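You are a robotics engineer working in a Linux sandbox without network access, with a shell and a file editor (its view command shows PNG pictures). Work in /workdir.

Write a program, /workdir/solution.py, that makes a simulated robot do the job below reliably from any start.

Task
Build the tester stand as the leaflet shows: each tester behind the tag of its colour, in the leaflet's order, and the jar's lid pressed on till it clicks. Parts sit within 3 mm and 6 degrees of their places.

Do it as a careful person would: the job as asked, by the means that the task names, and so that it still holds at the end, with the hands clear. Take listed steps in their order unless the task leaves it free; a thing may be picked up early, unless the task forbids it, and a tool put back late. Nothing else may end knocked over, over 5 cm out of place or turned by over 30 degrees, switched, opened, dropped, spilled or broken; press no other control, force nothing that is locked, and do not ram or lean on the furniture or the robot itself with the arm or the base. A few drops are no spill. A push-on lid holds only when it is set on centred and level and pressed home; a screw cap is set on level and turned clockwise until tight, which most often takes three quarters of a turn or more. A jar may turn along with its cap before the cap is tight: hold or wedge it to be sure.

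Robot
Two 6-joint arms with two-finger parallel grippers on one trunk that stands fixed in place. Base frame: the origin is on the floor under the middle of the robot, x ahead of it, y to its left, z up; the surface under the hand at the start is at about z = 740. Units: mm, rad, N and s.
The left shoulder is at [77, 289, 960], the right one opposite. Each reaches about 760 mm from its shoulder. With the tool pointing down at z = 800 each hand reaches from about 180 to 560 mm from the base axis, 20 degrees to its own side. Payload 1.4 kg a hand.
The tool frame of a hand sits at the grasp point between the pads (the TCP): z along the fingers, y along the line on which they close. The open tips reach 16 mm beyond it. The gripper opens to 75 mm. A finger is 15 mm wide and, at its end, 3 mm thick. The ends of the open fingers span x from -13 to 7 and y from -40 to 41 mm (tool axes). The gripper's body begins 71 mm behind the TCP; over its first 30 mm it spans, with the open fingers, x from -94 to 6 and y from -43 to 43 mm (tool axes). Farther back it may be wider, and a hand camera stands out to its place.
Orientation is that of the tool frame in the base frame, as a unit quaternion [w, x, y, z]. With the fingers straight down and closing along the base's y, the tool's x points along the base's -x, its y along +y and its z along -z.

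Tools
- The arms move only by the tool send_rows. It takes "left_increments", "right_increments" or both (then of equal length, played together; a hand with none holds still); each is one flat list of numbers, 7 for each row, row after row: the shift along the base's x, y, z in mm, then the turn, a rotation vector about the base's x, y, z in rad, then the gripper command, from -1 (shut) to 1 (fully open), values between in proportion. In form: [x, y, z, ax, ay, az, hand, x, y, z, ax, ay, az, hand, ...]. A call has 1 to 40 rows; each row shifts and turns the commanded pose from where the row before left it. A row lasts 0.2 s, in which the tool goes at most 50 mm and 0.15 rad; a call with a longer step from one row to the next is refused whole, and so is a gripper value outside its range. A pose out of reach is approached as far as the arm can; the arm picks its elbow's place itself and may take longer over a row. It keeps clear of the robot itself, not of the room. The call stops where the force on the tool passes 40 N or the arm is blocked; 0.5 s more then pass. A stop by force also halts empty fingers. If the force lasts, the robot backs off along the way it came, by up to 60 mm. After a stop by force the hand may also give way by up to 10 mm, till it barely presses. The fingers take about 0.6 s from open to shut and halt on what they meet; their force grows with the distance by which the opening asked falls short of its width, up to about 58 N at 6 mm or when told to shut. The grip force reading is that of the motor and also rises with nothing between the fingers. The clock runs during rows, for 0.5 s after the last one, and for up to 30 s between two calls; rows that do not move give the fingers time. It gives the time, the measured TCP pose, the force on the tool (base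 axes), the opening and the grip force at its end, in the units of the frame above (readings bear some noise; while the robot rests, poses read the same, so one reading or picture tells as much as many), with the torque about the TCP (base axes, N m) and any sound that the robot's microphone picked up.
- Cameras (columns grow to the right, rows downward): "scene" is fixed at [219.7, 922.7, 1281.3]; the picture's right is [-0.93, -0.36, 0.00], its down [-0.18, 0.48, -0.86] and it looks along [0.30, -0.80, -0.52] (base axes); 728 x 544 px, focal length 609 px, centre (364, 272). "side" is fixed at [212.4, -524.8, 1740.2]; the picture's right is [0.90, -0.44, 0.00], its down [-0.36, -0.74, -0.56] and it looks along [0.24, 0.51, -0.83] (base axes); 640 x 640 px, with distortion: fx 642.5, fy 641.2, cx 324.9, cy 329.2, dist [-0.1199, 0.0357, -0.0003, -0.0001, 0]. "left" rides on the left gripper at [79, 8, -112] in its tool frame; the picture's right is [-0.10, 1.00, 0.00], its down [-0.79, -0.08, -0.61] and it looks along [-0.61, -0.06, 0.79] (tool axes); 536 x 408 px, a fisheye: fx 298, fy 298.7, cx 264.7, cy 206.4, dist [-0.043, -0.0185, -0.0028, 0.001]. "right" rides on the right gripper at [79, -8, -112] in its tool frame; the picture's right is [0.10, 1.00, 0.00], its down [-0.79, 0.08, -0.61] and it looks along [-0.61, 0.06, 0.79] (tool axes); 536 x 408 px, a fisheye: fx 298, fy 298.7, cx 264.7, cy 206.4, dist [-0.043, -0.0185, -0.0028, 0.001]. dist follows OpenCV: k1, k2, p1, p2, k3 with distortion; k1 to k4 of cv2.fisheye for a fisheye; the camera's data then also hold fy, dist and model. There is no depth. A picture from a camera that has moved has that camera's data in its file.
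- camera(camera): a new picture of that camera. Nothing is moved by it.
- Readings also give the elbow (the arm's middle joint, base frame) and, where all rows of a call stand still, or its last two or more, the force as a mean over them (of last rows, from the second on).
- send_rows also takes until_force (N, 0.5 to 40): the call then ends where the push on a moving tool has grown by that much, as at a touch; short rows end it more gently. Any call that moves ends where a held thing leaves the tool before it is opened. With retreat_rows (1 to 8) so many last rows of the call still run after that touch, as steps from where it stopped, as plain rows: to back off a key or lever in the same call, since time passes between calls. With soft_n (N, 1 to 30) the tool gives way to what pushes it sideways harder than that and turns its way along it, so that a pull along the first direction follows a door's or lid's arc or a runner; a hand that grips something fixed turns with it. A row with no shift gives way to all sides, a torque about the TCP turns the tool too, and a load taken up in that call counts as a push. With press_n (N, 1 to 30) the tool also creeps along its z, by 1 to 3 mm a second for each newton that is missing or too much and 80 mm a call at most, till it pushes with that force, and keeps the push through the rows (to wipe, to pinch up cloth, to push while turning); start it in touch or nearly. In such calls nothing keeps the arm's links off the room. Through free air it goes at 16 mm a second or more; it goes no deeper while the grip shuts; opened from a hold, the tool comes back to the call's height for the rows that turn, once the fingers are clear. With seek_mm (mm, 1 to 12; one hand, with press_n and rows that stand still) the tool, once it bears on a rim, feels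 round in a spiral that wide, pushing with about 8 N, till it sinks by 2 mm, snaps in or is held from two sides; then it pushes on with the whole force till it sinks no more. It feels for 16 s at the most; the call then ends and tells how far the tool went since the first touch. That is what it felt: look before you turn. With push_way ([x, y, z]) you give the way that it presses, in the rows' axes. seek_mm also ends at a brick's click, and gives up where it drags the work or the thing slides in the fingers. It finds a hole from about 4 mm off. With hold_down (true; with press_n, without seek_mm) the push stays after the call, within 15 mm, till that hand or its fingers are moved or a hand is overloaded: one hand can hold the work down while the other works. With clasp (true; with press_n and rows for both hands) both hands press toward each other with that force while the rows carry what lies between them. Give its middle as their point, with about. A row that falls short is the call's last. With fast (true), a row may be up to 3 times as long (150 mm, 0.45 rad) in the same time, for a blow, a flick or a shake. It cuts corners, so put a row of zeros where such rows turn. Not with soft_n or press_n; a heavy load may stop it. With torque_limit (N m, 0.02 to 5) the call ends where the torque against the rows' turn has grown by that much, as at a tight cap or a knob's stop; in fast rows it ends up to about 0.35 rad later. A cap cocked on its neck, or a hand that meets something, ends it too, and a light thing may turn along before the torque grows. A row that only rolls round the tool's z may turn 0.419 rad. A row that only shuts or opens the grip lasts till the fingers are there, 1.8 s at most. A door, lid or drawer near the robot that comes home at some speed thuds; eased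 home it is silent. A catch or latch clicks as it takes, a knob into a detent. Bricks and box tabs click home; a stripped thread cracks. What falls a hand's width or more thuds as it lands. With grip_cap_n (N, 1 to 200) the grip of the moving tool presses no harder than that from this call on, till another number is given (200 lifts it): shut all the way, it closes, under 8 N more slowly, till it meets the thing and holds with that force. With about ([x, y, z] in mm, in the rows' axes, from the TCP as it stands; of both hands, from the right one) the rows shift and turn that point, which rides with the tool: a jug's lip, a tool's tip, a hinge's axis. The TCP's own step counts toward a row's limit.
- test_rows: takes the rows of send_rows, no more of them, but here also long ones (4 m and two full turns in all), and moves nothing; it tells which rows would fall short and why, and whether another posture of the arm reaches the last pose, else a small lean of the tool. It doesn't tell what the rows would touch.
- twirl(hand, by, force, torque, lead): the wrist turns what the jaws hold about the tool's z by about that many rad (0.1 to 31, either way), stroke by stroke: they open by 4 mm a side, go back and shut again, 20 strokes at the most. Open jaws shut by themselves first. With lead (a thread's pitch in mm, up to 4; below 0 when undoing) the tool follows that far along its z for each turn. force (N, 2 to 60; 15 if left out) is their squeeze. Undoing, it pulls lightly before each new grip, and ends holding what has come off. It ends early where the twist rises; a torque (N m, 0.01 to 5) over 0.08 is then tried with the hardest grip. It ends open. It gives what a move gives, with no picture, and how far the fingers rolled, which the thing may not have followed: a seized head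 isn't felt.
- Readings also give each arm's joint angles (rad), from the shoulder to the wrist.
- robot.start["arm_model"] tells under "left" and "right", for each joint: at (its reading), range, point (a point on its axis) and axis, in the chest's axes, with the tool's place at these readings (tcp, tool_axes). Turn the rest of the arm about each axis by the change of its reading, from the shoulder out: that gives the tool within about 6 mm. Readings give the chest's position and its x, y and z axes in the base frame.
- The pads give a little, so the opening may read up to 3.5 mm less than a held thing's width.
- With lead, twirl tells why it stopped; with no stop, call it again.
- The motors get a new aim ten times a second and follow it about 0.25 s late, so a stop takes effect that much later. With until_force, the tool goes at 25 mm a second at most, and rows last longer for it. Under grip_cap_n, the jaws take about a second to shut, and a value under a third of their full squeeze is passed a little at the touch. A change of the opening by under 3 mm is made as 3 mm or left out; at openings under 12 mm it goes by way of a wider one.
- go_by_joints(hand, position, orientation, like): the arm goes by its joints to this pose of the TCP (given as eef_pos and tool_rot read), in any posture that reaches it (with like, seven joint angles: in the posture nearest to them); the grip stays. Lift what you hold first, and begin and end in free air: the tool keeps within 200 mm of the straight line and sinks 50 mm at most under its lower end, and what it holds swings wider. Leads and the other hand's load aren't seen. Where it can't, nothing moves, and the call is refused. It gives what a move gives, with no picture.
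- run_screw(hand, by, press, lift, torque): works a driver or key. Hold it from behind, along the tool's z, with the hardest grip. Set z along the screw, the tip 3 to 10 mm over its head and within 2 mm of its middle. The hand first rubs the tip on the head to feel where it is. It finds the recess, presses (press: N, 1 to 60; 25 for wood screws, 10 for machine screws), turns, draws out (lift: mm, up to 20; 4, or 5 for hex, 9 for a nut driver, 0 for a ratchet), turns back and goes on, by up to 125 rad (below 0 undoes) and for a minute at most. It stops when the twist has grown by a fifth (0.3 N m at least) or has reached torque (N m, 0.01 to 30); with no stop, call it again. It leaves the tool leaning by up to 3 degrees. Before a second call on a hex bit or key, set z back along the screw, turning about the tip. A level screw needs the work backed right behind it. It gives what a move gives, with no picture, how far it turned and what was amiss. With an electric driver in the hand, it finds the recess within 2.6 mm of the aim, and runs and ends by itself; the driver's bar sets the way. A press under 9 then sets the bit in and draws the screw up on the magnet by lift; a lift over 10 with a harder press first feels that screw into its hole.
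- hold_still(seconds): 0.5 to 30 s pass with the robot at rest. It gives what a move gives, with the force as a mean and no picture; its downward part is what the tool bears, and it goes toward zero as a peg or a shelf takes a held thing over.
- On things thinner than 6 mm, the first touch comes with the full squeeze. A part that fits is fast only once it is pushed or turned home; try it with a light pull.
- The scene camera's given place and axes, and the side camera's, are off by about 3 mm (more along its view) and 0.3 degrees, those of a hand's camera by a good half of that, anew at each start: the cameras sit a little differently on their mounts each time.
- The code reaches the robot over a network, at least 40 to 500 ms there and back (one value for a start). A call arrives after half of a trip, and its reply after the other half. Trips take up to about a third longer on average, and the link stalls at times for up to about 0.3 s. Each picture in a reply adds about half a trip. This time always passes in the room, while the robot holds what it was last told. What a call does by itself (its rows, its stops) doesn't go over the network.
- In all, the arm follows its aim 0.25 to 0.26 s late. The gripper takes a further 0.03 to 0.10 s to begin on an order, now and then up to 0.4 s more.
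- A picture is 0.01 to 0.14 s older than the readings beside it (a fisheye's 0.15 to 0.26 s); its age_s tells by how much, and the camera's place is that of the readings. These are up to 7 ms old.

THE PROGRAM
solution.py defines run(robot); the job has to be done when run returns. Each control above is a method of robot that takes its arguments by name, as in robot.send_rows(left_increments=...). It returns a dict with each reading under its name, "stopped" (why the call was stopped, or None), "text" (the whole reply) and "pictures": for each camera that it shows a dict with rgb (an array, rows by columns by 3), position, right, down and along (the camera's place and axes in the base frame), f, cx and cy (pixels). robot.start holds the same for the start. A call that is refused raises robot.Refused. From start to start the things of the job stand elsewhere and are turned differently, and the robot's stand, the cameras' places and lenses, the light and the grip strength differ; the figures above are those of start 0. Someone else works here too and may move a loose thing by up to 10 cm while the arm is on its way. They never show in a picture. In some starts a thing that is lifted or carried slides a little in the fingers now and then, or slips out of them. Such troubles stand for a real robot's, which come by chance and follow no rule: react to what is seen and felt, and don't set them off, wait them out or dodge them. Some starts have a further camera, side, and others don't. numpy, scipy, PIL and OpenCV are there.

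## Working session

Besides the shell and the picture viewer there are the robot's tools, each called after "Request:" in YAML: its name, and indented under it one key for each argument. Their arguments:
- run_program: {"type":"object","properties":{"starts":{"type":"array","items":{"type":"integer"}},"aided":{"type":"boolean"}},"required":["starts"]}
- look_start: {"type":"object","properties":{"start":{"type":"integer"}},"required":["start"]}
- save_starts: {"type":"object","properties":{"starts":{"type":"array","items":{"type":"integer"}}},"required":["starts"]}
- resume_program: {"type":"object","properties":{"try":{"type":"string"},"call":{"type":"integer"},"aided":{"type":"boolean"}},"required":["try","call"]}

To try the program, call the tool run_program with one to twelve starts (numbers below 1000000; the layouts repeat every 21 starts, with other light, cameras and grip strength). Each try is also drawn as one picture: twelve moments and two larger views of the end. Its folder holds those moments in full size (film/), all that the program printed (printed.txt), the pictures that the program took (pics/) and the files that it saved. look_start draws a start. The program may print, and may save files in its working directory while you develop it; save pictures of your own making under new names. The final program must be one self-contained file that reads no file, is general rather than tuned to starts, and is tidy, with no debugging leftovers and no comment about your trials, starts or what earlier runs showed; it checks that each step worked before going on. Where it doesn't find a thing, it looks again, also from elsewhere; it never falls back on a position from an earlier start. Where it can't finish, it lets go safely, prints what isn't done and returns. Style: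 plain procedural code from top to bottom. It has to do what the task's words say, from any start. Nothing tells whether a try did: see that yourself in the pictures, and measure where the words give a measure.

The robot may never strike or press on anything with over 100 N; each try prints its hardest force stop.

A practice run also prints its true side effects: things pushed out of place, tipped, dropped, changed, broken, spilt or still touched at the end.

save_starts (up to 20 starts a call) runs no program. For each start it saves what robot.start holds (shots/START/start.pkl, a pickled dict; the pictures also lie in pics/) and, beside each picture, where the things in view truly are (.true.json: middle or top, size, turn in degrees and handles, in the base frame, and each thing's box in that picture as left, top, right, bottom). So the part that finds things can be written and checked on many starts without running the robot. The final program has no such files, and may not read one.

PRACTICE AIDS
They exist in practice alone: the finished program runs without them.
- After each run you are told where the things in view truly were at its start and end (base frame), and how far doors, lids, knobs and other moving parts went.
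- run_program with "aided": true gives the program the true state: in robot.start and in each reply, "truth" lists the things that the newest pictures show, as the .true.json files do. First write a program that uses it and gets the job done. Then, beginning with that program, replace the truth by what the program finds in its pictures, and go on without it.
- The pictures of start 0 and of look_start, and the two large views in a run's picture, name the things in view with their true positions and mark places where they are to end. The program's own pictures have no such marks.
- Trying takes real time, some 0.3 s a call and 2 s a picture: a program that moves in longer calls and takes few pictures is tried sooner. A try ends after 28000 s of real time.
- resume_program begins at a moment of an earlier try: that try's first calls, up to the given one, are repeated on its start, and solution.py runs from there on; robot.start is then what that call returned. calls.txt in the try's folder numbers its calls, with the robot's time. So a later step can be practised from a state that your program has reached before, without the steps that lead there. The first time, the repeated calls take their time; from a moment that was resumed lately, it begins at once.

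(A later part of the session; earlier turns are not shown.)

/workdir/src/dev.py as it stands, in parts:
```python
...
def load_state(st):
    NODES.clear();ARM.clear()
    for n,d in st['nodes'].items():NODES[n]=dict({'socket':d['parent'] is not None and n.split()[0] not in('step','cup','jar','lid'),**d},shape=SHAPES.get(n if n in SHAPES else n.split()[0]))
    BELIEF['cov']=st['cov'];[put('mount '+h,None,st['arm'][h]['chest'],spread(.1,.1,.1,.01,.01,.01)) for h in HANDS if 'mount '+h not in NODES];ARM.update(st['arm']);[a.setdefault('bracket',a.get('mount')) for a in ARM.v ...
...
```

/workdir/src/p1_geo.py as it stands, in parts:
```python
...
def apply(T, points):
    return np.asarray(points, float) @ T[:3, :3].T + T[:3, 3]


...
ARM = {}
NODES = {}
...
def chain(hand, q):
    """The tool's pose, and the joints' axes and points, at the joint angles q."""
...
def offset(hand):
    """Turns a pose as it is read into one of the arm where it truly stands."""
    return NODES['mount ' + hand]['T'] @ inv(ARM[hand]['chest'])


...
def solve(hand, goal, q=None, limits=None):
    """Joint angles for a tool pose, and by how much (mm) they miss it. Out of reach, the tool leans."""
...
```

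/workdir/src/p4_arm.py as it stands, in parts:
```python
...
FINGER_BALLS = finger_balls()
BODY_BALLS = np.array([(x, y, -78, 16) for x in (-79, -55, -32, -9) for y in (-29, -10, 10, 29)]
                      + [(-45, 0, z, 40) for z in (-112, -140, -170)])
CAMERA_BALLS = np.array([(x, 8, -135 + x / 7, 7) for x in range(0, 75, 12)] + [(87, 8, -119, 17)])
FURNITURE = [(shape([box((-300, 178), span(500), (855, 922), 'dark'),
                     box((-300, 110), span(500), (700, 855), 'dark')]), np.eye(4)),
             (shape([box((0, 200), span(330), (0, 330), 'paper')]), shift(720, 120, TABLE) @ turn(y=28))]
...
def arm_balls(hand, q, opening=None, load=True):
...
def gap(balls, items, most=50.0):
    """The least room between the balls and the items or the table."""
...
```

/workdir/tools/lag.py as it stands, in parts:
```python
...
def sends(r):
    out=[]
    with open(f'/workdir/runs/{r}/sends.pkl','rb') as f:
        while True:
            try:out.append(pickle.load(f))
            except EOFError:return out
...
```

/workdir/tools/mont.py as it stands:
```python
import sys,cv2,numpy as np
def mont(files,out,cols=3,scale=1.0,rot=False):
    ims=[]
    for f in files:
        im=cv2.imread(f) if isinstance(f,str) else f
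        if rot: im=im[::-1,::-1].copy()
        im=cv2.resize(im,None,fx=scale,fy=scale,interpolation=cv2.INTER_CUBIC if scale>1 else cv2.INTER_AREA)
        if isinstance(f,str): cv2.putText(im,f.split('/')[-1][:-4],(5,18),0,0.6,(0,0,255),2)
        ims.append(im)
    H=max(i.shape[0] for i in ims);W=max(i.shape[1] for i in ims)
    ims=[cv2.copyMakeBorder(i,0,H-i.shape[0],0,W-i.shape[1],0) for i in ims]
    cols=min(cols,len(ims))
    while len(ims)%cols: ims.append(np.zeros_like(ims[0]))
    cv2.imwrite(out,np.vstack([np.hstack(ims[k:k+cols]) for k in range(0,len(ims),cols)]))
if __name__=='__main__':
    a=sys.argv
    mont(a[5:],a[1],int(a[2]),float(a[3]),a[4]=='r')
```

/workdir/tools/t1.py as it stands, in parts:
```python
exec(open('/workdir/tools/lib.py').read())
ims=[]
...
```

```bash
cd /workdir && cat > tools/t32.py <<'EOF'
exec(open('/workdir/tools/lib.py').read())
import re,collections
load_state(pickle.load(open('runs/024_start3/ck_x.pkl','rb')));D=pickle.load(open('runs/024_start3/body.pkl','rb'))
print(collections.Counter(re.sub(r'[\d.]+','#',t)[:110] for _,_,t in D).most_common(8))
R=[]
for h,B,t in D:
    q=solve(h,offset(h)@B)[0];T,ax,pts=chain(h,q);b=arm_balls(h,q);sg=1 if h=='left' else -1
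    nf=len(FINGER_BALLS)*2;nb=len(BODY_BALLS);nc=len(CAMERA_BALLS)
    g=[gap(x,FURNITURE[:1],200) for x in (b[:nf],b[nf:nf+nb],b[nf+nb:nf+nb+nc],b[nf+nb+nc:])]
    R.append((h,'body' in t,'short' in t,g,T[:3,3]*[1,sg,1],pts[4]*[1,sg,1],pts[3]*[1,sg,1],apply(T,[87,8*sg,-119])*[1,sg,1],b*[1,sg,1,1]))
pickle.dump(R,open('/tmp/R.pkl','wb'))
g=np.array([min(r[3]) for r in R]);bad=np.array([r[1] for r in R])
for a in range(-20,90,10):m=(g>=a)&(g<a+10);print(a,m.sum(),bad[m].sum())
for r in [r for r in R if r[1] and min(r[3])>12][:25]:print(r[0][0],np.round(r[3]),'tcp',r[4].round(),'wrist',r[5].round(),'cam',r[7].round())
EOF
python tools/t32.py
```

```text
[('every row is in reach', 637), ("right hand would fall short: row # (row #: the arm would meet the robot's body; short by # mm and # rad; no cl", 21), ("left hand would fall short: row # (row #: the arm would meet the robot's body; short by # mm and # rad; no cle", 13), ("right hand would fall short: row # (row #: the arm would meet the robot's body; short by # mm and # rad; anoth", 1)]
-20 36 6
-10 58 11
0 47 7
10 76 5
20 74 2
30 79 2
40 67 2
50 57 0
60 60 0
70 60 0
80 58 0
l [25. 81. 67. 68.] tcp [219. 243. 948.] wrist [ 212.  257. 1133.] cam [ 106.  318. 1006.]
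l [13. 24. 13. 38.] tcp [307. -77. 769.] wrist [ 259. -101.  943.] cam [168. -51. 812.]
l [35. 68. 18. 53.] tcp [237. 401. 950.] wrist [ 192.  337. 1118.] cam [128. 302. 957.]
r [32. 99. 79. 68.] tcp [211. 201. 967.] wrist [ 195.  217. 1151.] cam [ 105.  290. 1018.]
r [20. 37. 13. 72.] tcp [244. 345. 901.] wrist [ 228.  325. 1084.] cam [117. 289. 952.]
r [61. 91. 38. 55.] tcp [247. 416. 974.] wrist [ 188.  359. 1141.] cam [129. 328. 977.]
r [24. 37. 40. 89.] tcp [228. 262. 885.] wrist [ 267.  254. 1066.] cam [115. 249. 979.]
r [13. 57. 49. 66.] tcp [210. 287. 921.] wrist [ 212.  295. 1107.] cam [ 86. 329. 988.]
r [ 47. 107.  79.  50.] tcp [207. 317. 978.] wrist [ 172.  303. 1160.] cam [  67.  294. 1018.]
r [44. 73. 63. 77.] tcp [238. 269. 932.] wrist [ 241.  270. 1118.] cam [ 112.  303. 1002.]
```

```bash
cd /workdir && cat > tools/t33.py <<'EOF'
exec(open('/workdir/tools/lib.py').read())
for run,calls in (('022_start12',[171]),('022_start3',[54,57,126,131]),('022_start7',[65,68]),('022_start8',[74,79]),('021_start10',[365,438])):
    load_state(pickle.load(open(sorted(glob.glob(f'runs/{run}/ck_*.pkl'))[0],'rb')));f=open(f'runs/{run}/sends.pkl','rb')
    while True:
        try:d=pickle.load(f)
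        except EOFError:break
        if d['call'] in calls:
            h=d['hand'];sg=1 if h=='left' else -1;NODES['mount '+h]['T']=ARM[h]['chest'];q=d['q1'];T,ax,pts=chain(h,q);b=arm_balls(h,q,40,False)
            nf=len(FINGER_BALLS)*2;nb=len(BODY_BALLS);nc=len(CAMERA_BALLS)
            g=[gap(x,FURNITURE[:1],200) for x in (b[:nf],b[nf:nf+nb],b[nf+nb:nf+nb+nc],b[nf+nb+nc:])]
            print(run,d['call'],h[0],d['by'],np.round(g),'q',q.round(2),'tcp',T[:3,3].round(),'wrist',pts[4].round(),'cam',apply(T,[87,8*sg,-119]).round())
R=pickle.load(open('/tmp/R.pkl','rb'))
for r in [r for r in R if r[1] and min(r[3])<=12][:30]:print(r[0][0],np.round(r[3]),'tcp',r[4].round(),'wrist',r[5].round(),'cam',r[7].round())
EOF
python tools/t33.py; grep -h "watch" runs/021_start10/log.txt | grep -E "^\[(364|437)"
```

```text
022_start12 171 l travel [ 77. 133.  95.  48.] q [ 0.5  -1.01  2.36  1.04  1.74  0.14] tcp [ 205.  245. 1009.] wrist [ 149.  251. 1186.] cam [  68.  293. 1034.]
022_start3 54 r drag [20. 36. 70. 50.] q [ 1.16  0.99  1.16  0.66  1.42 -0.36] tcp [258. 177. 777.] wrist [277. 194. 960.] cam [265.  54. 857.]
022_start3 57 r glide [21. 33. 67. 49.] q [ 1.17  1.    1.16  0.67  1.42 -0.35] tcp [254. 178. 777.] wrist [273. 196. 961.] cam [262.  55. 858.]
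022_start3 126 r travel [ -3.   8. -23.  76.] q [ 1.13  0.23  2.33 -0.51  1.37  0.16] tcp [218. 127. 896.] wrist [ 210.   15. 1045.] cam [172. -12. 874.]
022_start3 131 r travel [ -3.   8. -23.  77.] q [ 1.13  0.23  2.33 -0.51  1.36  0.16] tcp [217. 127. 896.] wrist [ 210.   16. 1045.] cam [172. -12. 874.]
022_start7 65 l drag [12.  9.  6. 33.] q [ 1.03  0.56  2.01  0.56  1.61 -0.19] tcp [228.  49. 768.] wrist [256. -29. 934.] cam [201. 132. 888.]
022_start7 68 l glide [16.  5.  4. 32.] q [ 1.03  0.56  2.01  0.59  1.61 -0.19] tcp [224.  54. 772.] wrist [255. -27. 936.] cam [199. 134. 893.]
022_start8 74 l drag [ 12.  33. 101.  75.] q [ 0.66  0.37  2.36  0.49  1.6  -1.19] tcp [272. 193. 769.] wrist [299. 115. 929.] cam [309. 266. 891.]
022_start8 79 l travel [-30. -24.  67.  47.] q [ 0.63  0.18  2.39  1.06  1.63 -1.09] tcp [187. 268. 845.] wrist [262. 152. 962.] cam [253. 311. 970.]
021_start10 365 l travel [ 71. 122.  90.  56.] q [ 0.41 -0.92  2.38  0.96  1.62  0.03] tcp [220. 238. 996.] wrist [ 175.  250. 1176.] cam [  88.  295. 1029.]
021_start10 438 l travel [ 52. 118.  94.  60.] q [ 0.73 -0.87  2.36  1.05  1.79  0.29] tcp [194. 213. 988.] wrist [ 159.  212. 1170.] cam [  66.  270. 1033.]
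l [-16.  44.  10.  55.] tcp [195. 418. 918.] wrist [ 178.  370. 1096.] cam [108. 303. 949.]
l [39. 52.  1. 31.] tcp [241. 276. 935.] wrist [ 162.  285. 1103.] cam [ 96. 301. 940.]
l [20.  9. -2. 38.] tcp [259. 283. 778.] wrist [259. 222. 947.] cam [167. 177. 826.]
l [24. 30.  3. 65.] tcp [237. 277. 894.] wrist [ 210.  266. 1078.] cam [ 97. 276. 942.]
l [23. 37. -0. 54.] tcp [298. -24. 778.] wrist [270. -44. 959.] cam [168.  16. 836.]
l [ 15. -14. -17.  16.] tcp [255. 384. 770.] wrist [231. 378. 955.] cam [122. 345. 820.]
l [-3. 40. 30. 63.] tcp [204. 296. 905.] wrist [ 204.  313. 1089.] cam [ 84. 351. 969.]
l [-14.  -1.  17.  34.] tcp [239.  69. 821.] wrist [224. 150. 988.] cam [198. 211. 826.]
l [54.  6. -9. 38.] tcp [301. 332. 808.] wrist [237. 348. 982.] cam [156. 354. 826.]
l [ 1. 37.  1. 43.] tcp [216. 350. 912.] wrist [ 176.  312. 1089.] cam [ 87. 283. 940.]
r [12. 54. -1. 72.] tcp [301. 123. 768.] wrist [300.  90. 947.] cam [174.  96. 839.]
r [ 20.   6. -20.  41.] tcp [273. 399. 822.] wrist [225. 355. 996.] cam [149. 321. 839.]
r [-6.  2. -9. 71.] tcp [221. 314. 865.] wrist [ 218.  306. 1051.] cam [ 91. 288. 930.]
r [ 6. 57. 21. 34.] tcp [201. 353. 932.] wrist [ 154.  330. 1111.] cam [ 65. 303. 960.]
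r [11. 48.  6. 51.] tcp [305. 219. 767.] wrist [299. 207. 952.] cam [173. 229. 831.]
r [22. 28. -9. 75.] tcp [246. 230. 897.] wrist [ 199.  196. 1071.] cam [103. 212. 930.]
r [21. -2. -4. 11.] tcp [287.   5. 776.] wrist [232. -45. 940.] cam [145. -18. 811.]
r [-6. 24.  7. 67.] tcp [222. 250. 891.] wrist [ 214.  274. 1075.] cam [114. 335. 946.]
r [ 2. 73. 91. 83.] tcp [199. 343. 933.] wrist [ 243.  357. 1113.] cam [  94.  308. 1030.]
r [ 21. -10.  -6.  20.] tcp [279. 215. 776.] wrist [234. 215. 957.] cam [140. 250. 811.]
r [ 32.  29. -10.  54.] tcp [283. 134. 788.] wrist [265. 126. 972.] cam [157. 184. 846.]
r [ 2. -6. -1. 25.] tcp [260. 149. 812.] wrist [219. 216. 980.] cam [173. 268. 819.]
r [15. 13.  0. 28.] tcp [289. 197. 770.] wrist [260. 190. 953.] cam [152. 226. 818.]
r [11. 55. 76. 84.] tcp [200. 320. 913.] wrist [ 252.  324. 1092.] cam [  93.  335. 1015.]
r [-12. -12. -16.  -2.] tcp [238. 235. 810.] wrist [216. 128. 944.] cam [156. 114. 827.]
[364 380s] watch left 0.5 [ 214.71  233.04 1007.79   24.64  133.15  -10.21]
[437 472s] watch left 0.5 [194.54 215.47 973.55  34.64 131.32 -14.35]
```

```bash
cd /workdir && wc -l src/*.py && cat src/p1_geo.py src/p2_model.py
```

```text
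   71 src/dev.py
  206 src/p1_geo.py
  217 src/p2_model.py
  362 src/p3_sight.py
  264 src/p4_arm.py
  186 src/p5_find.py
  139 src/p6_plan.py
  242 src/p7_hand.py
  178 src/p8_drag.py
   23 src/p9_job.py
 1888 total
"""Builds the tester stand.

Every thing has a 3D model whose edges are fitted to the pictures. One Kalman
filter holds the poses of the things, of the cameras and the errors of the
arms' joints. The arms are soft, so they are driven as springs: a command is
the wanted joint angle, plus the joint's lag, plus what a wanted push needs.

Units are mm, N and rad; angles written as plain numbers are degrees.
"""
import itertools

import cv2
import numpy as np
from scipy.ndimage import map_coordinates
from scipy.spatial import ConvexHull

TABLE = 740.0
HANDS = ('left', 'right')
COLOURS = ('red', 'orange', 'yellow', 'green', 'blue', 'purple')
UP = np.array([0.0, 0.0, 1.0])
RNG = np.random.default_rng(0)


# ---------------------------------------------------------------- geometry

def norm(v):
    return np.linalg.norm(v, axis=-1)


def unit(v):
    return np.asarray(v, float) / (norm(v)[..., None] + 1e-12)


def rot(vector):
    return cv2.Rodrigues(np.array(vector, float))[0]


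def rotvec(R):
    v = np.array([R[2, 1] - R[1, 2], R[0, 2] - R[2, 0], R[1, 0] - R[0, 1]]) / 2
    sine, cosine = norm(v), (np.trace(R) - 1) / 2
    if cosine < -0.999:
        return cv2.Rodrigues(np.ascontiguousarray(R))[0].ravel()
    return v * np.arctan2(sine, cosine) / max(sine, 1e-12)


def pose(p=(0, 0, 0), R=np.eye(3)):
    T = np.eye(4)
    T[:3, :3], T[:3, 3] = R, p
    return T


def shift(x=0.0, y=0.0, z=0.0):
    return pose((x, y, z))


def turn(x=0.0, y=0.0, z=0.0):
    """A rotation vector in degrees, as a pose."""
    return pose(R=rot(np.radians([x, y, z])))


def inv(T):
    return pose(-T[:3, :3].T @ T[:3, 3], T[:3, :3].T)


def apply(T, points):
    return np.asarray(points, float) @ T[:3, :3].T + T[:3, 3]


def blend(A, B, f):
    step = rotvec(B[:3, :3] @ A[:3, :3].T)
    return pose(A[:3, 3] + f * (B[:3, 3] - A[:3, 3]), rot(f * step) @ A[:3, :3])


def apart(A, B):
    """Distance (mm) and angle (degrees) between two poses."""
    return norm(A[:3, 3] - B[:3, 3]), np.degrees(norm(rotvec(A[:3, :3].T @ B[:3, :3])))


def yaw_of(T):
    return np.degrees(np.arctan2(T[1, 0], T[0, 0]))


def wrap(degrees):
    return (degrees + 180) % 360 - 180


def pointing(heading, tilt):
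    """A tool that points down, leans ahead by tilt and closes across its heading."""
    return turn(z=heading) @ turn(y=180 - tilt)


def twist(W):
    """Maps a small shift and turn in the frame W to a twist about the world's origin."""
    A = np.zeros((6, 6))
    A[:3, :3] = A[3:, 3:] = W[:3, :3]
    A[:3, 3:] = np.cross(W[:3, 3], W[:3, :3].T).T
    return A


def camera_pose(pic):
    u, _, v = np.linalg.svd(np.stack([pic['right'], pic['down'], pic['along']], 1))
    return pose(pic['position'], u @ v)


def radial(pic, r):
    """The lens's distortion factor at an angle (fisheye) or at a tangent."""
    d = pic.get('dist')
    if d is None:
        return 1.0
    terms = d[:4] if pic.get('model') == 'fisheye' else (d[0], d[1], d[4])
    return np.polyval([*terms[::-1], 1], r * r)


def project(pic, P):
    """Pixels of points given in the camera's frame."""
    side = norm(P[..., :2]) + 1e-9
    if pic.get('model') == 'fisheye':
        r = np.arctan2(side, P[..., 2])
    else:
        r = np.minimum(side / np.maximum(P[..., 2], 1e-3), 1.3)
    uv = P[..., :2] * (r * radial(pic, r) / side)[..., None]
    return uv * [pic['f'], pic.get('fy', pic['f'])] + [pic['cx'] - 0.5, pic['cy'] - 0.5]


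def sight_line(pic, pixels):
    uv = (pixels - [pic['cx'] - 0.5, pic['cy'] - 0.5]) / [pic['f'], pic.get('fy', pic['f'])]
    r = seen = norm(uv) + 1e-9
    for _ in range(8):
        r = np.minimum(seen / radial(pic, r), 1.5)
    angle = r if pic.get('model') == 'fisheye' else np.arctan(r)
    return np.concatenate([uv * (np.sin(angle) / seen)[..., None], np.cos(angle)[..., None]], -1)


# -------------------------------------------------------------- kinematics

ROBOT = {}
ARM = {}
NODES = {}
JOINTS = [0, 1, 3, 4, 5, 6]
STRAIGHT_ELBOW, ARM_LENGTH = 0.24, 516.0


def chain(hand, q):
    """The tool's pose, and the joints' axes and points, at the joint angles q."""
    arm = ARM[hand]
    T, axes, points = NODES['mount ' + hand]['T'], [], []
    for axis, point, angle in zip(arm['axis'], arm['point'], q - arm['at']):
        axes.append(T[:3, :3] @ axis)
        points.append(T[:3, :3] @ point + T[:3, 3])
        R = rot(axis * angle)
        T = T @ pose(point - R @ point, R)
    return T @ arm['tool'], np.array(axes), np.array(points)


def jacobian(hand, q, about=None):
    T, axes, points = chain(hand, q)
    about = T[:3, 3] if about is None else about
    return T, np.vstack([np.cross(axes, about - points).T, axes.T])


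def offset(hand):
    """Turns a pose as it is read into one of the arm where it truly stands."""
    return NODES['mount ' + hand]['T'] @ inv(ARM[hand]['chest'])


def joint_limits(hand):
    """The usable range. The elbow stays bent, as the hand strays where the arm is nearly straight."""
    error, (x, y, _) = NODES[hand]['T'], offset(hand)[:3, 3]
    low, high = ARM[hand]['range'] + [np.maximum(error, 0), np.minimum(error, 0)]
    low[2] = STRAIGHT_ELBOW + 2 * np.arccos(1 - (6 + max(0, x + 0.3 * abs(y))) / ARM_LENGTH)
    return low, high


def solve(hand, goal, q=None, limits=None):
    """Joint angles for a tool pose, and by how much (mm) they miss it. Out of reach, the tool leans."""
    if q is None:
        q = np.array([-np.radians(bearing(hand, goal[:3, 3])), 0.9, 1.3, 0.5, 1.57, 0.0])
    scale, before = np.array([1, 1, 1, 60, 60, 60.0]), np.inf
    low, high = joint_limits(hand) if limits is None else limits
    for step in range(40):
        T, J = jacobian(hand, q)
        error = np.r_[goal[:3, 3] - T[:3, 3], rotvec(goal[:3, :3] @ T[:3, :3].T)] * scale
        miss, J = norm(error), J * scale[:, None]
        if miss < 0.005 or (step > 8 and miss > 0.97 * before):
            break
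        for _ in range(2):
            move = J.T @ np.linalg.solve(J @ J.T + np.eye(6) * (0.3 + 2 * miss), error)
            J = J * ~((q <= low) & (move < 0) | (q >= high) & (move > 0))
        q, before = np.clip(q + move / max(1, abs(move).max() / 0.5), low, high), miss
    return q, norm(error[:3]) + 3.5 * norm(error[3:])


def nearest(hand, goal):
    """The pose that the hand takes when it is sent to a goal."""
    return chain(hand, solve(hand, goal)[0])[0]


def bearing(hand, point):
    x, y = (point - ARM[hand]['base'])[:2]
    return np.degrees(np.arctan2(y, x))


def slack(hand, q):
    """How far (rad) the joints are from their limits."""
    low, high = joint_limits(hand)
    return min((q - low).min(), (high - q).min())


# ------------------------------------------------------------------ models
# A shape is a list of convex solids with points along their edges. A thing's
# frame lies in the middle of its foot, with its front towards -y.

PAINT = dict(
    table=(128, 160, 135), wall=(165, 178, 165), stone=(185, 165, 147), well=(142, 120, 105),
    slot=(70, 57, 48), wood=(132, 96, 56), hole=(54, 40, 20), white=(205, 220, 206),
    board=(42, 44, 44), tray=(83, 93, 91), rail=(106, 121, 117), gold=(165, 140, 35),
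    brass=(150, 130, 30), dark=(55, 40, 15), lid=(50, 56, 53), glass=(135, 146, 143), beans=(45, 35, 27),
    paper=(150, 165, 150), finger=(45, 50, 45), red=(181, 52, 58), orange=(215, 120, 42),
    yellow=(206, 194, 38), green=(46, 148, 66), blue=(48, 102, 200), purple=(118, 68, 175))
SIDE_LIGHT = dict(glass=0.9, finger=1.0, paper=1.0, white=0.75, board=0.82, wood=0.64, gold=0.68)


def hull(corners, paint, edges=True):
    corners = np.array(corners, float)
    body = ConvexHull(corners)
    planes = np.unique(body.equations.round(6) + 0.0, axis=0)
    corners = corners[body.vertices]
    on = abs(corners @ planes[:, :3].T + planes[:, 3]) < 1e-3
    pairs = [(corners[i], corners[j]) for i in range(len(corners)) for j in range(i)
             if edges and (on[i] & on[j]).sum() >= 2]
    return dict(planes=planes, corners=corners, paint=paint, edges=pairs)


def box(xs, ys, zs, paint, edges=True):
    return hull(list(itertools.product(xs, ys, zs)), paint, edges)


def cylinder(x, y, zs, r, paint, rims=None, outline=True):
    return dict(cylinder=(x, y, *zs, r), corners=[(x - r, y - r, zs[0]), (x + r, y + r, zs[1])],
                paint=paint, rims=zs if rims is None else rims, outline=outline)


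def patch(xs, ys, z, paint):
    solid = box(xs, ys, (z - 1, z + 0.02), paint)
    solid['edges'] = [(a, b) for a, b in solid['edges'] if min(a[2], b[2]) > z]
    return solid


def disc(x, y, z, r, paint, floor=None):
    """The mouth of a round hole; floor is the depth and the paint of its bottom."""
    return dict(cylinder(x, y, (z - 1, z + 0.02), r, paint, [z], False), floor=floor)


def span(half, middle=0.0):
    return middle - half, middle + half


def skin(solid):
    """A few points on a solid, for telling whether it hits something."""
    if 'cylinder' in solid:
        x, y, low, high, r = solid['cylinder']
        return [(x + r * np.cos(a), y + r * np.sin(a), z)
                for a in np.radians(range(0, 360, 45)) for z in (low, (low + high) / 2, high)]
    return np.vstack([solid['corners']] + [np.linspace(a, b, 2 + int(norm(b - a) / 14))[1:-1]
                                           for a, b in solid['edges']])


def shape(solids):
    lines = []
    for solid in solids:
        for a, b in solid.get('edges', []):
            count = max(2, int(norm(b - a) / 2))
            f = (np.arange(count) + 0.5) / count
            lines.append((a + f[:, None] * (b - a), unit(b - a), 0))
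        if 'cylinder' in solid:
            x, y, low, high, r = solid['cylinder']
            angle = np.linspace(0, 2 * np.pi, int(r * 3), endpoint=False)
            ring = np.c_[np.cos(angle), np.sin(angle), 0 * angle]
            lines += [((x, y, z) + r * ring, np.cross(UP, ring), 0) for z in solid['rims']]
            if solid['outline']:
                axis = (x, y, 0) + np.arange(low + 1, high, 2)[:, None] * UP
                lines += [(axis, UP, -r), (axis, UP, r)]
    lines = lines or [(np.zeros((0, 3)), UP, 0)]
    corners = np.vstack([solid['corners'] for solid in solids])
    return dict(
        solids=solids, low=corners.min(0), high=corners.max(0),
        skin=np.vstack([skin(solid) for solid in solids]),
        points=np.vstack([p for p, _, _ in lines]),
        tangents=np.vstack([np.broadcast_to(t, p.shape) for p, t, _ in lines]),
        outline=np.concatenate([np.full(len(p), float(r)) for p, _, r in lines]),
        edge=np.concatenate([np.full(len(p), k) for k, (p, _, _) in enumerate(lines)]))


def plinth_solids():
    solids = [box(span(115), span(95), (0, 20), 'stone')]
    for side in (-1, 1):
        solids += [patch(span(4.25, 95 * side), span(60.25, 28), 20, 'slot'),
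                   disc(84 * side, -65, 20, 20.4, 'well')]
    return solids + [patch(span(16.3, 36 * (k % 3 - 1)), span(8.9, -54 - 21 * (k // 3)), 20, colour)
                     for k, colour in enumerate(COLOURS)]


def step_solids():
    solids = [box(span(108), span(24), (0, 16), 'wood')]
    solids += [patch(span(4.35, x), span(10.3), 16, 'hole') for x in (-95, 95)]
    for x in (-58, 0, 58):
        solids += [disc(x, 7, 16, 12.9, 'hole'), patch(span(18.4, x), span(1.8, -16), 16, 'hole')]
    return solids


def side_solids():
    blocks = [((-60, -10), (0, 42)), ((-10, 40), (0, 76)), ((40, 60), (0, 137)),
              ((40, 47.5), (137, 155)), ((52.5, 60), (137, 155))]
    solids = [box(span(4), ys, zs, 'white') for ys, zs in blocks]
    for y, z in ((-35, 42), (15, 76)):
        outline = ((10, 0), (10, 12.5), (8.5, 14))
        solids.append(hull([(x, y + sign * w, z + h) for x in span(4) for sign in (-1, 1)
                            for w, h in outline], 'white'))
    return solids


def tray_solids(x, front, back, rails):
    rim = [((-x, 3 - x), (front, back)), ((x - 3, x), (front, back)),
           (span(x - 3), (front, front + 3)), (span(x - 3), (back - 3, back))]
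    return ([box(span(x - 3), (front + 3, back - 3), (0, 6), 'tray', False)]
            + [box(xs, ys, (0, 9), 'tray') for xs, ys in rim]
            + [box(xs, ys, (6, top), 'rail') for xs, ys, top in rails])


FINGER = np.array([(-50, 4.4, 23.3, -67.5), (-12, 0.3, 7.5, -27), (15, 0, 2.6, -5.8)])


def finger_solids(side):
    """FINGER lists levels: the tool's z, inner face, outer face and back edge."""
    rings = [[(x, side * y, z) for x in (6.5, back) for y in (inner, outer)]
             for z, inner, outer, back in FINGER]
    return [hull(rings[0] + rings[1], 'finger'), hull(rings[1] + rings[2], 'finger'),
            box((-94, 7), (side * 3.3, side * 24), (-70, -50), 'finger', False)]


SHAPES = {name: shape(solids) for name, solids in {
    'plinth': plinth_solids(),
    'step': step_solids(),
    'side': side_solids(),
    'board': [box(span(111), span(2), (10, 60), 'board')]
             + [box(xs, span(2), (0, 10), 'board') for xs in ((-111, -99.4), span(90.6), (99.4, 111))],
    'cup': [cylinder(0, 0, (0, 49), 18.7, 'brass', [0]), cylinder(0, 0, (49, 50), 19.6, 'brass', [50], False),
            disc(0, 0, 50, 17.4, 'dark'),
            cylinder(0, 0, (50, 80), 11, 'paper', [], False)],
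    'jar': [cylinder(0, 0, (2, 32), 20, 'glass', [2]), cylinder(0, 0, (32, 42), 18.3, 'glass', [42]),
            disc(0, 0, 42, 16.3, 'glass', (12, 'beans'))],
    'lid': [cylinder(0, 0, (0, 13.2), 20.8, 'lid')],
    'left tray': tray_solids(129.5, -172, 107.3, [(span(120), span(9.3), 27.4)]
                             + [((-123, 13), span(11, y), 19.6) for y in (45, 88)]),
    'right tray': tray_solids(128.3, -183, 94, [(span(105), span(18.2, y), 18) for y in (0, 60.5)]
                              + [(span(105), span(8, y), 16) for y in (-114, -154)]),
    **{'tag ' + c: [box(span(17.8), span(1.4), (0.15, 29.85), c)] for c in COLOURS},
    **{'tester ' + c: [cylinder(0, 0, (0, 47), 12, 'glass', [], False), cylinder(0, 0, (17, 41.5), 12.4, c, []),
                       cylinder(0, 0, (50, 72), 8.6, 'gold')] for c in COLOURS},
    'finger +': finger_solids(1),
    'finger -': finger_solids(-1),
    'palm': [box((-90, 8), span(44), (-88, -62), 'finger', False),
             cylinder(-45, 0, (-280, -88), 36, 'finger', [], False)],
}.items()}


def crossing(solid, eye, rays):
    """Where rays enter and leave a solid, and the normal at the entry."""
    if 'planes' in solid:
        normals = solid['planes'][:, :3]
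        rate = rays @ normals.T
        t = -(normals @ eye + solid['planes'][:, 3]) / np.where(abs(rate) < 1e-9, 1e-9, rate)
        entries = np.where(rate <= -1e-9, t, -np.inf)
        return entries.max(1), np.where(rate > -1e-9, t, np.inf).min(1), normals[entries.argmax(1)]
    x, y, low, high, r = solid['cylinder']
    flat, p = rays * [1, 1, 0], (eye - (x, y, 0)) * [1, 1, 0]
    a, b = (flat ** 2).sum(1) + 1e-12, flat @ p
    square = b * b - a * (p @ p - r * r)
    root = np.sqrt(np.maximum(square, 0))
    rise = np.where(abs(rays[:, 2]) < 1e-9, 1e-9, rays[:, 2])
    ends = np.sort([(low - eye[2]) / rise, (high - eye[2]) / rise], 0)
    wall = (-b - root) / a
    normal = np.where((wall > ends[0])[:, None], (p + wall[:, None] * flat) / r,
                      -np.sign(rise)[:, None] * UP)
    leave = np.where(square > 0, np.minimum((root - b) / a, ends[1]), -np.inf)
    return np.maximum(wall, ends[0]), leave, normal


def cast(items, eye, rays):
    """Depth, colour and item number along rays; items are (shape, pose) pairs."""
    depth = np.minimum((TABLE - eye[2]) / np.minimum(rays[:, 2], -1e-3), 5000)
    spot = eye + depth[:, None] * rays
    on_table = (spot[:, 0] > 130) & (spot[:, 0] < 950) & (abs(spot[:, 1] - 80) < 650)
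    colour = np.where(on_table[:, None], PAINT['table'], PAINT['wall']).astype(float)
    item = np.full(len(rays), -1)
    for k, (form, W) in enumerate(items):
        origin, local = (eye - W[:3, 3]) @ W[:3, :3], rays @ W[:3, :3]
        rate = 1 / np.where(abs(local) < 1e-9, 1e-9, local)
        a, b = (form['low'] - origin) * rate, (form['high'] - origin) * rate
        enter, leave = np.minimum(a, b).max(1), np.maximum(a, b).min(1)
        near = np.nonzero((enter < leave) & (leave > 0) & (enter < depth))[0]
        for solid in form['solids'] if len(near) else []:
            enter, leave, normal = crossing(solid, origin, local[near])
            met = (enter < leave) & (enter > 0) & (enter < depth[near])
            dim = SIDE_LIGHT.get(solid['paint'], 0.56)
            light = dim + (1 - dim) * np.maximum(normal[met] @ W[2, :3], -0.3)
            depth[near[met]], item[near[met]] = enter[met], k
            colour[near[met]] = light[:, None] * PAINT[solid['paint']]
            if solid.get('floor'):
                (x, y, _, top, r), (deep, paint), down = solid['cylinder'], solid['floor'], local[near[met]]
                spot = origin + down * (top - deep - origin[2]) / down[:, 2:]
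                colour[near[met][norm(spot[:, :2] - (x, y)) < r]] = PAINT[paint]
    return depth, colour, item


def distance(solid, points):
    """About how far points lie outside a solid."""
    if 'planes' in solid:
        beyond = points @ solid['planes'][:, :3].T + solid['planes'][:, 3]
    else:
        x, y, low, high, r = solid['cylinder']
        beyond = np.c_[norm(points[:, :2] - (x, y)) - r, low - points[:, 2], points[:, 2] - high]
    return norm(np.maximum(beyond, 0)) + np.minimum(beyond.max(1), 0)
```

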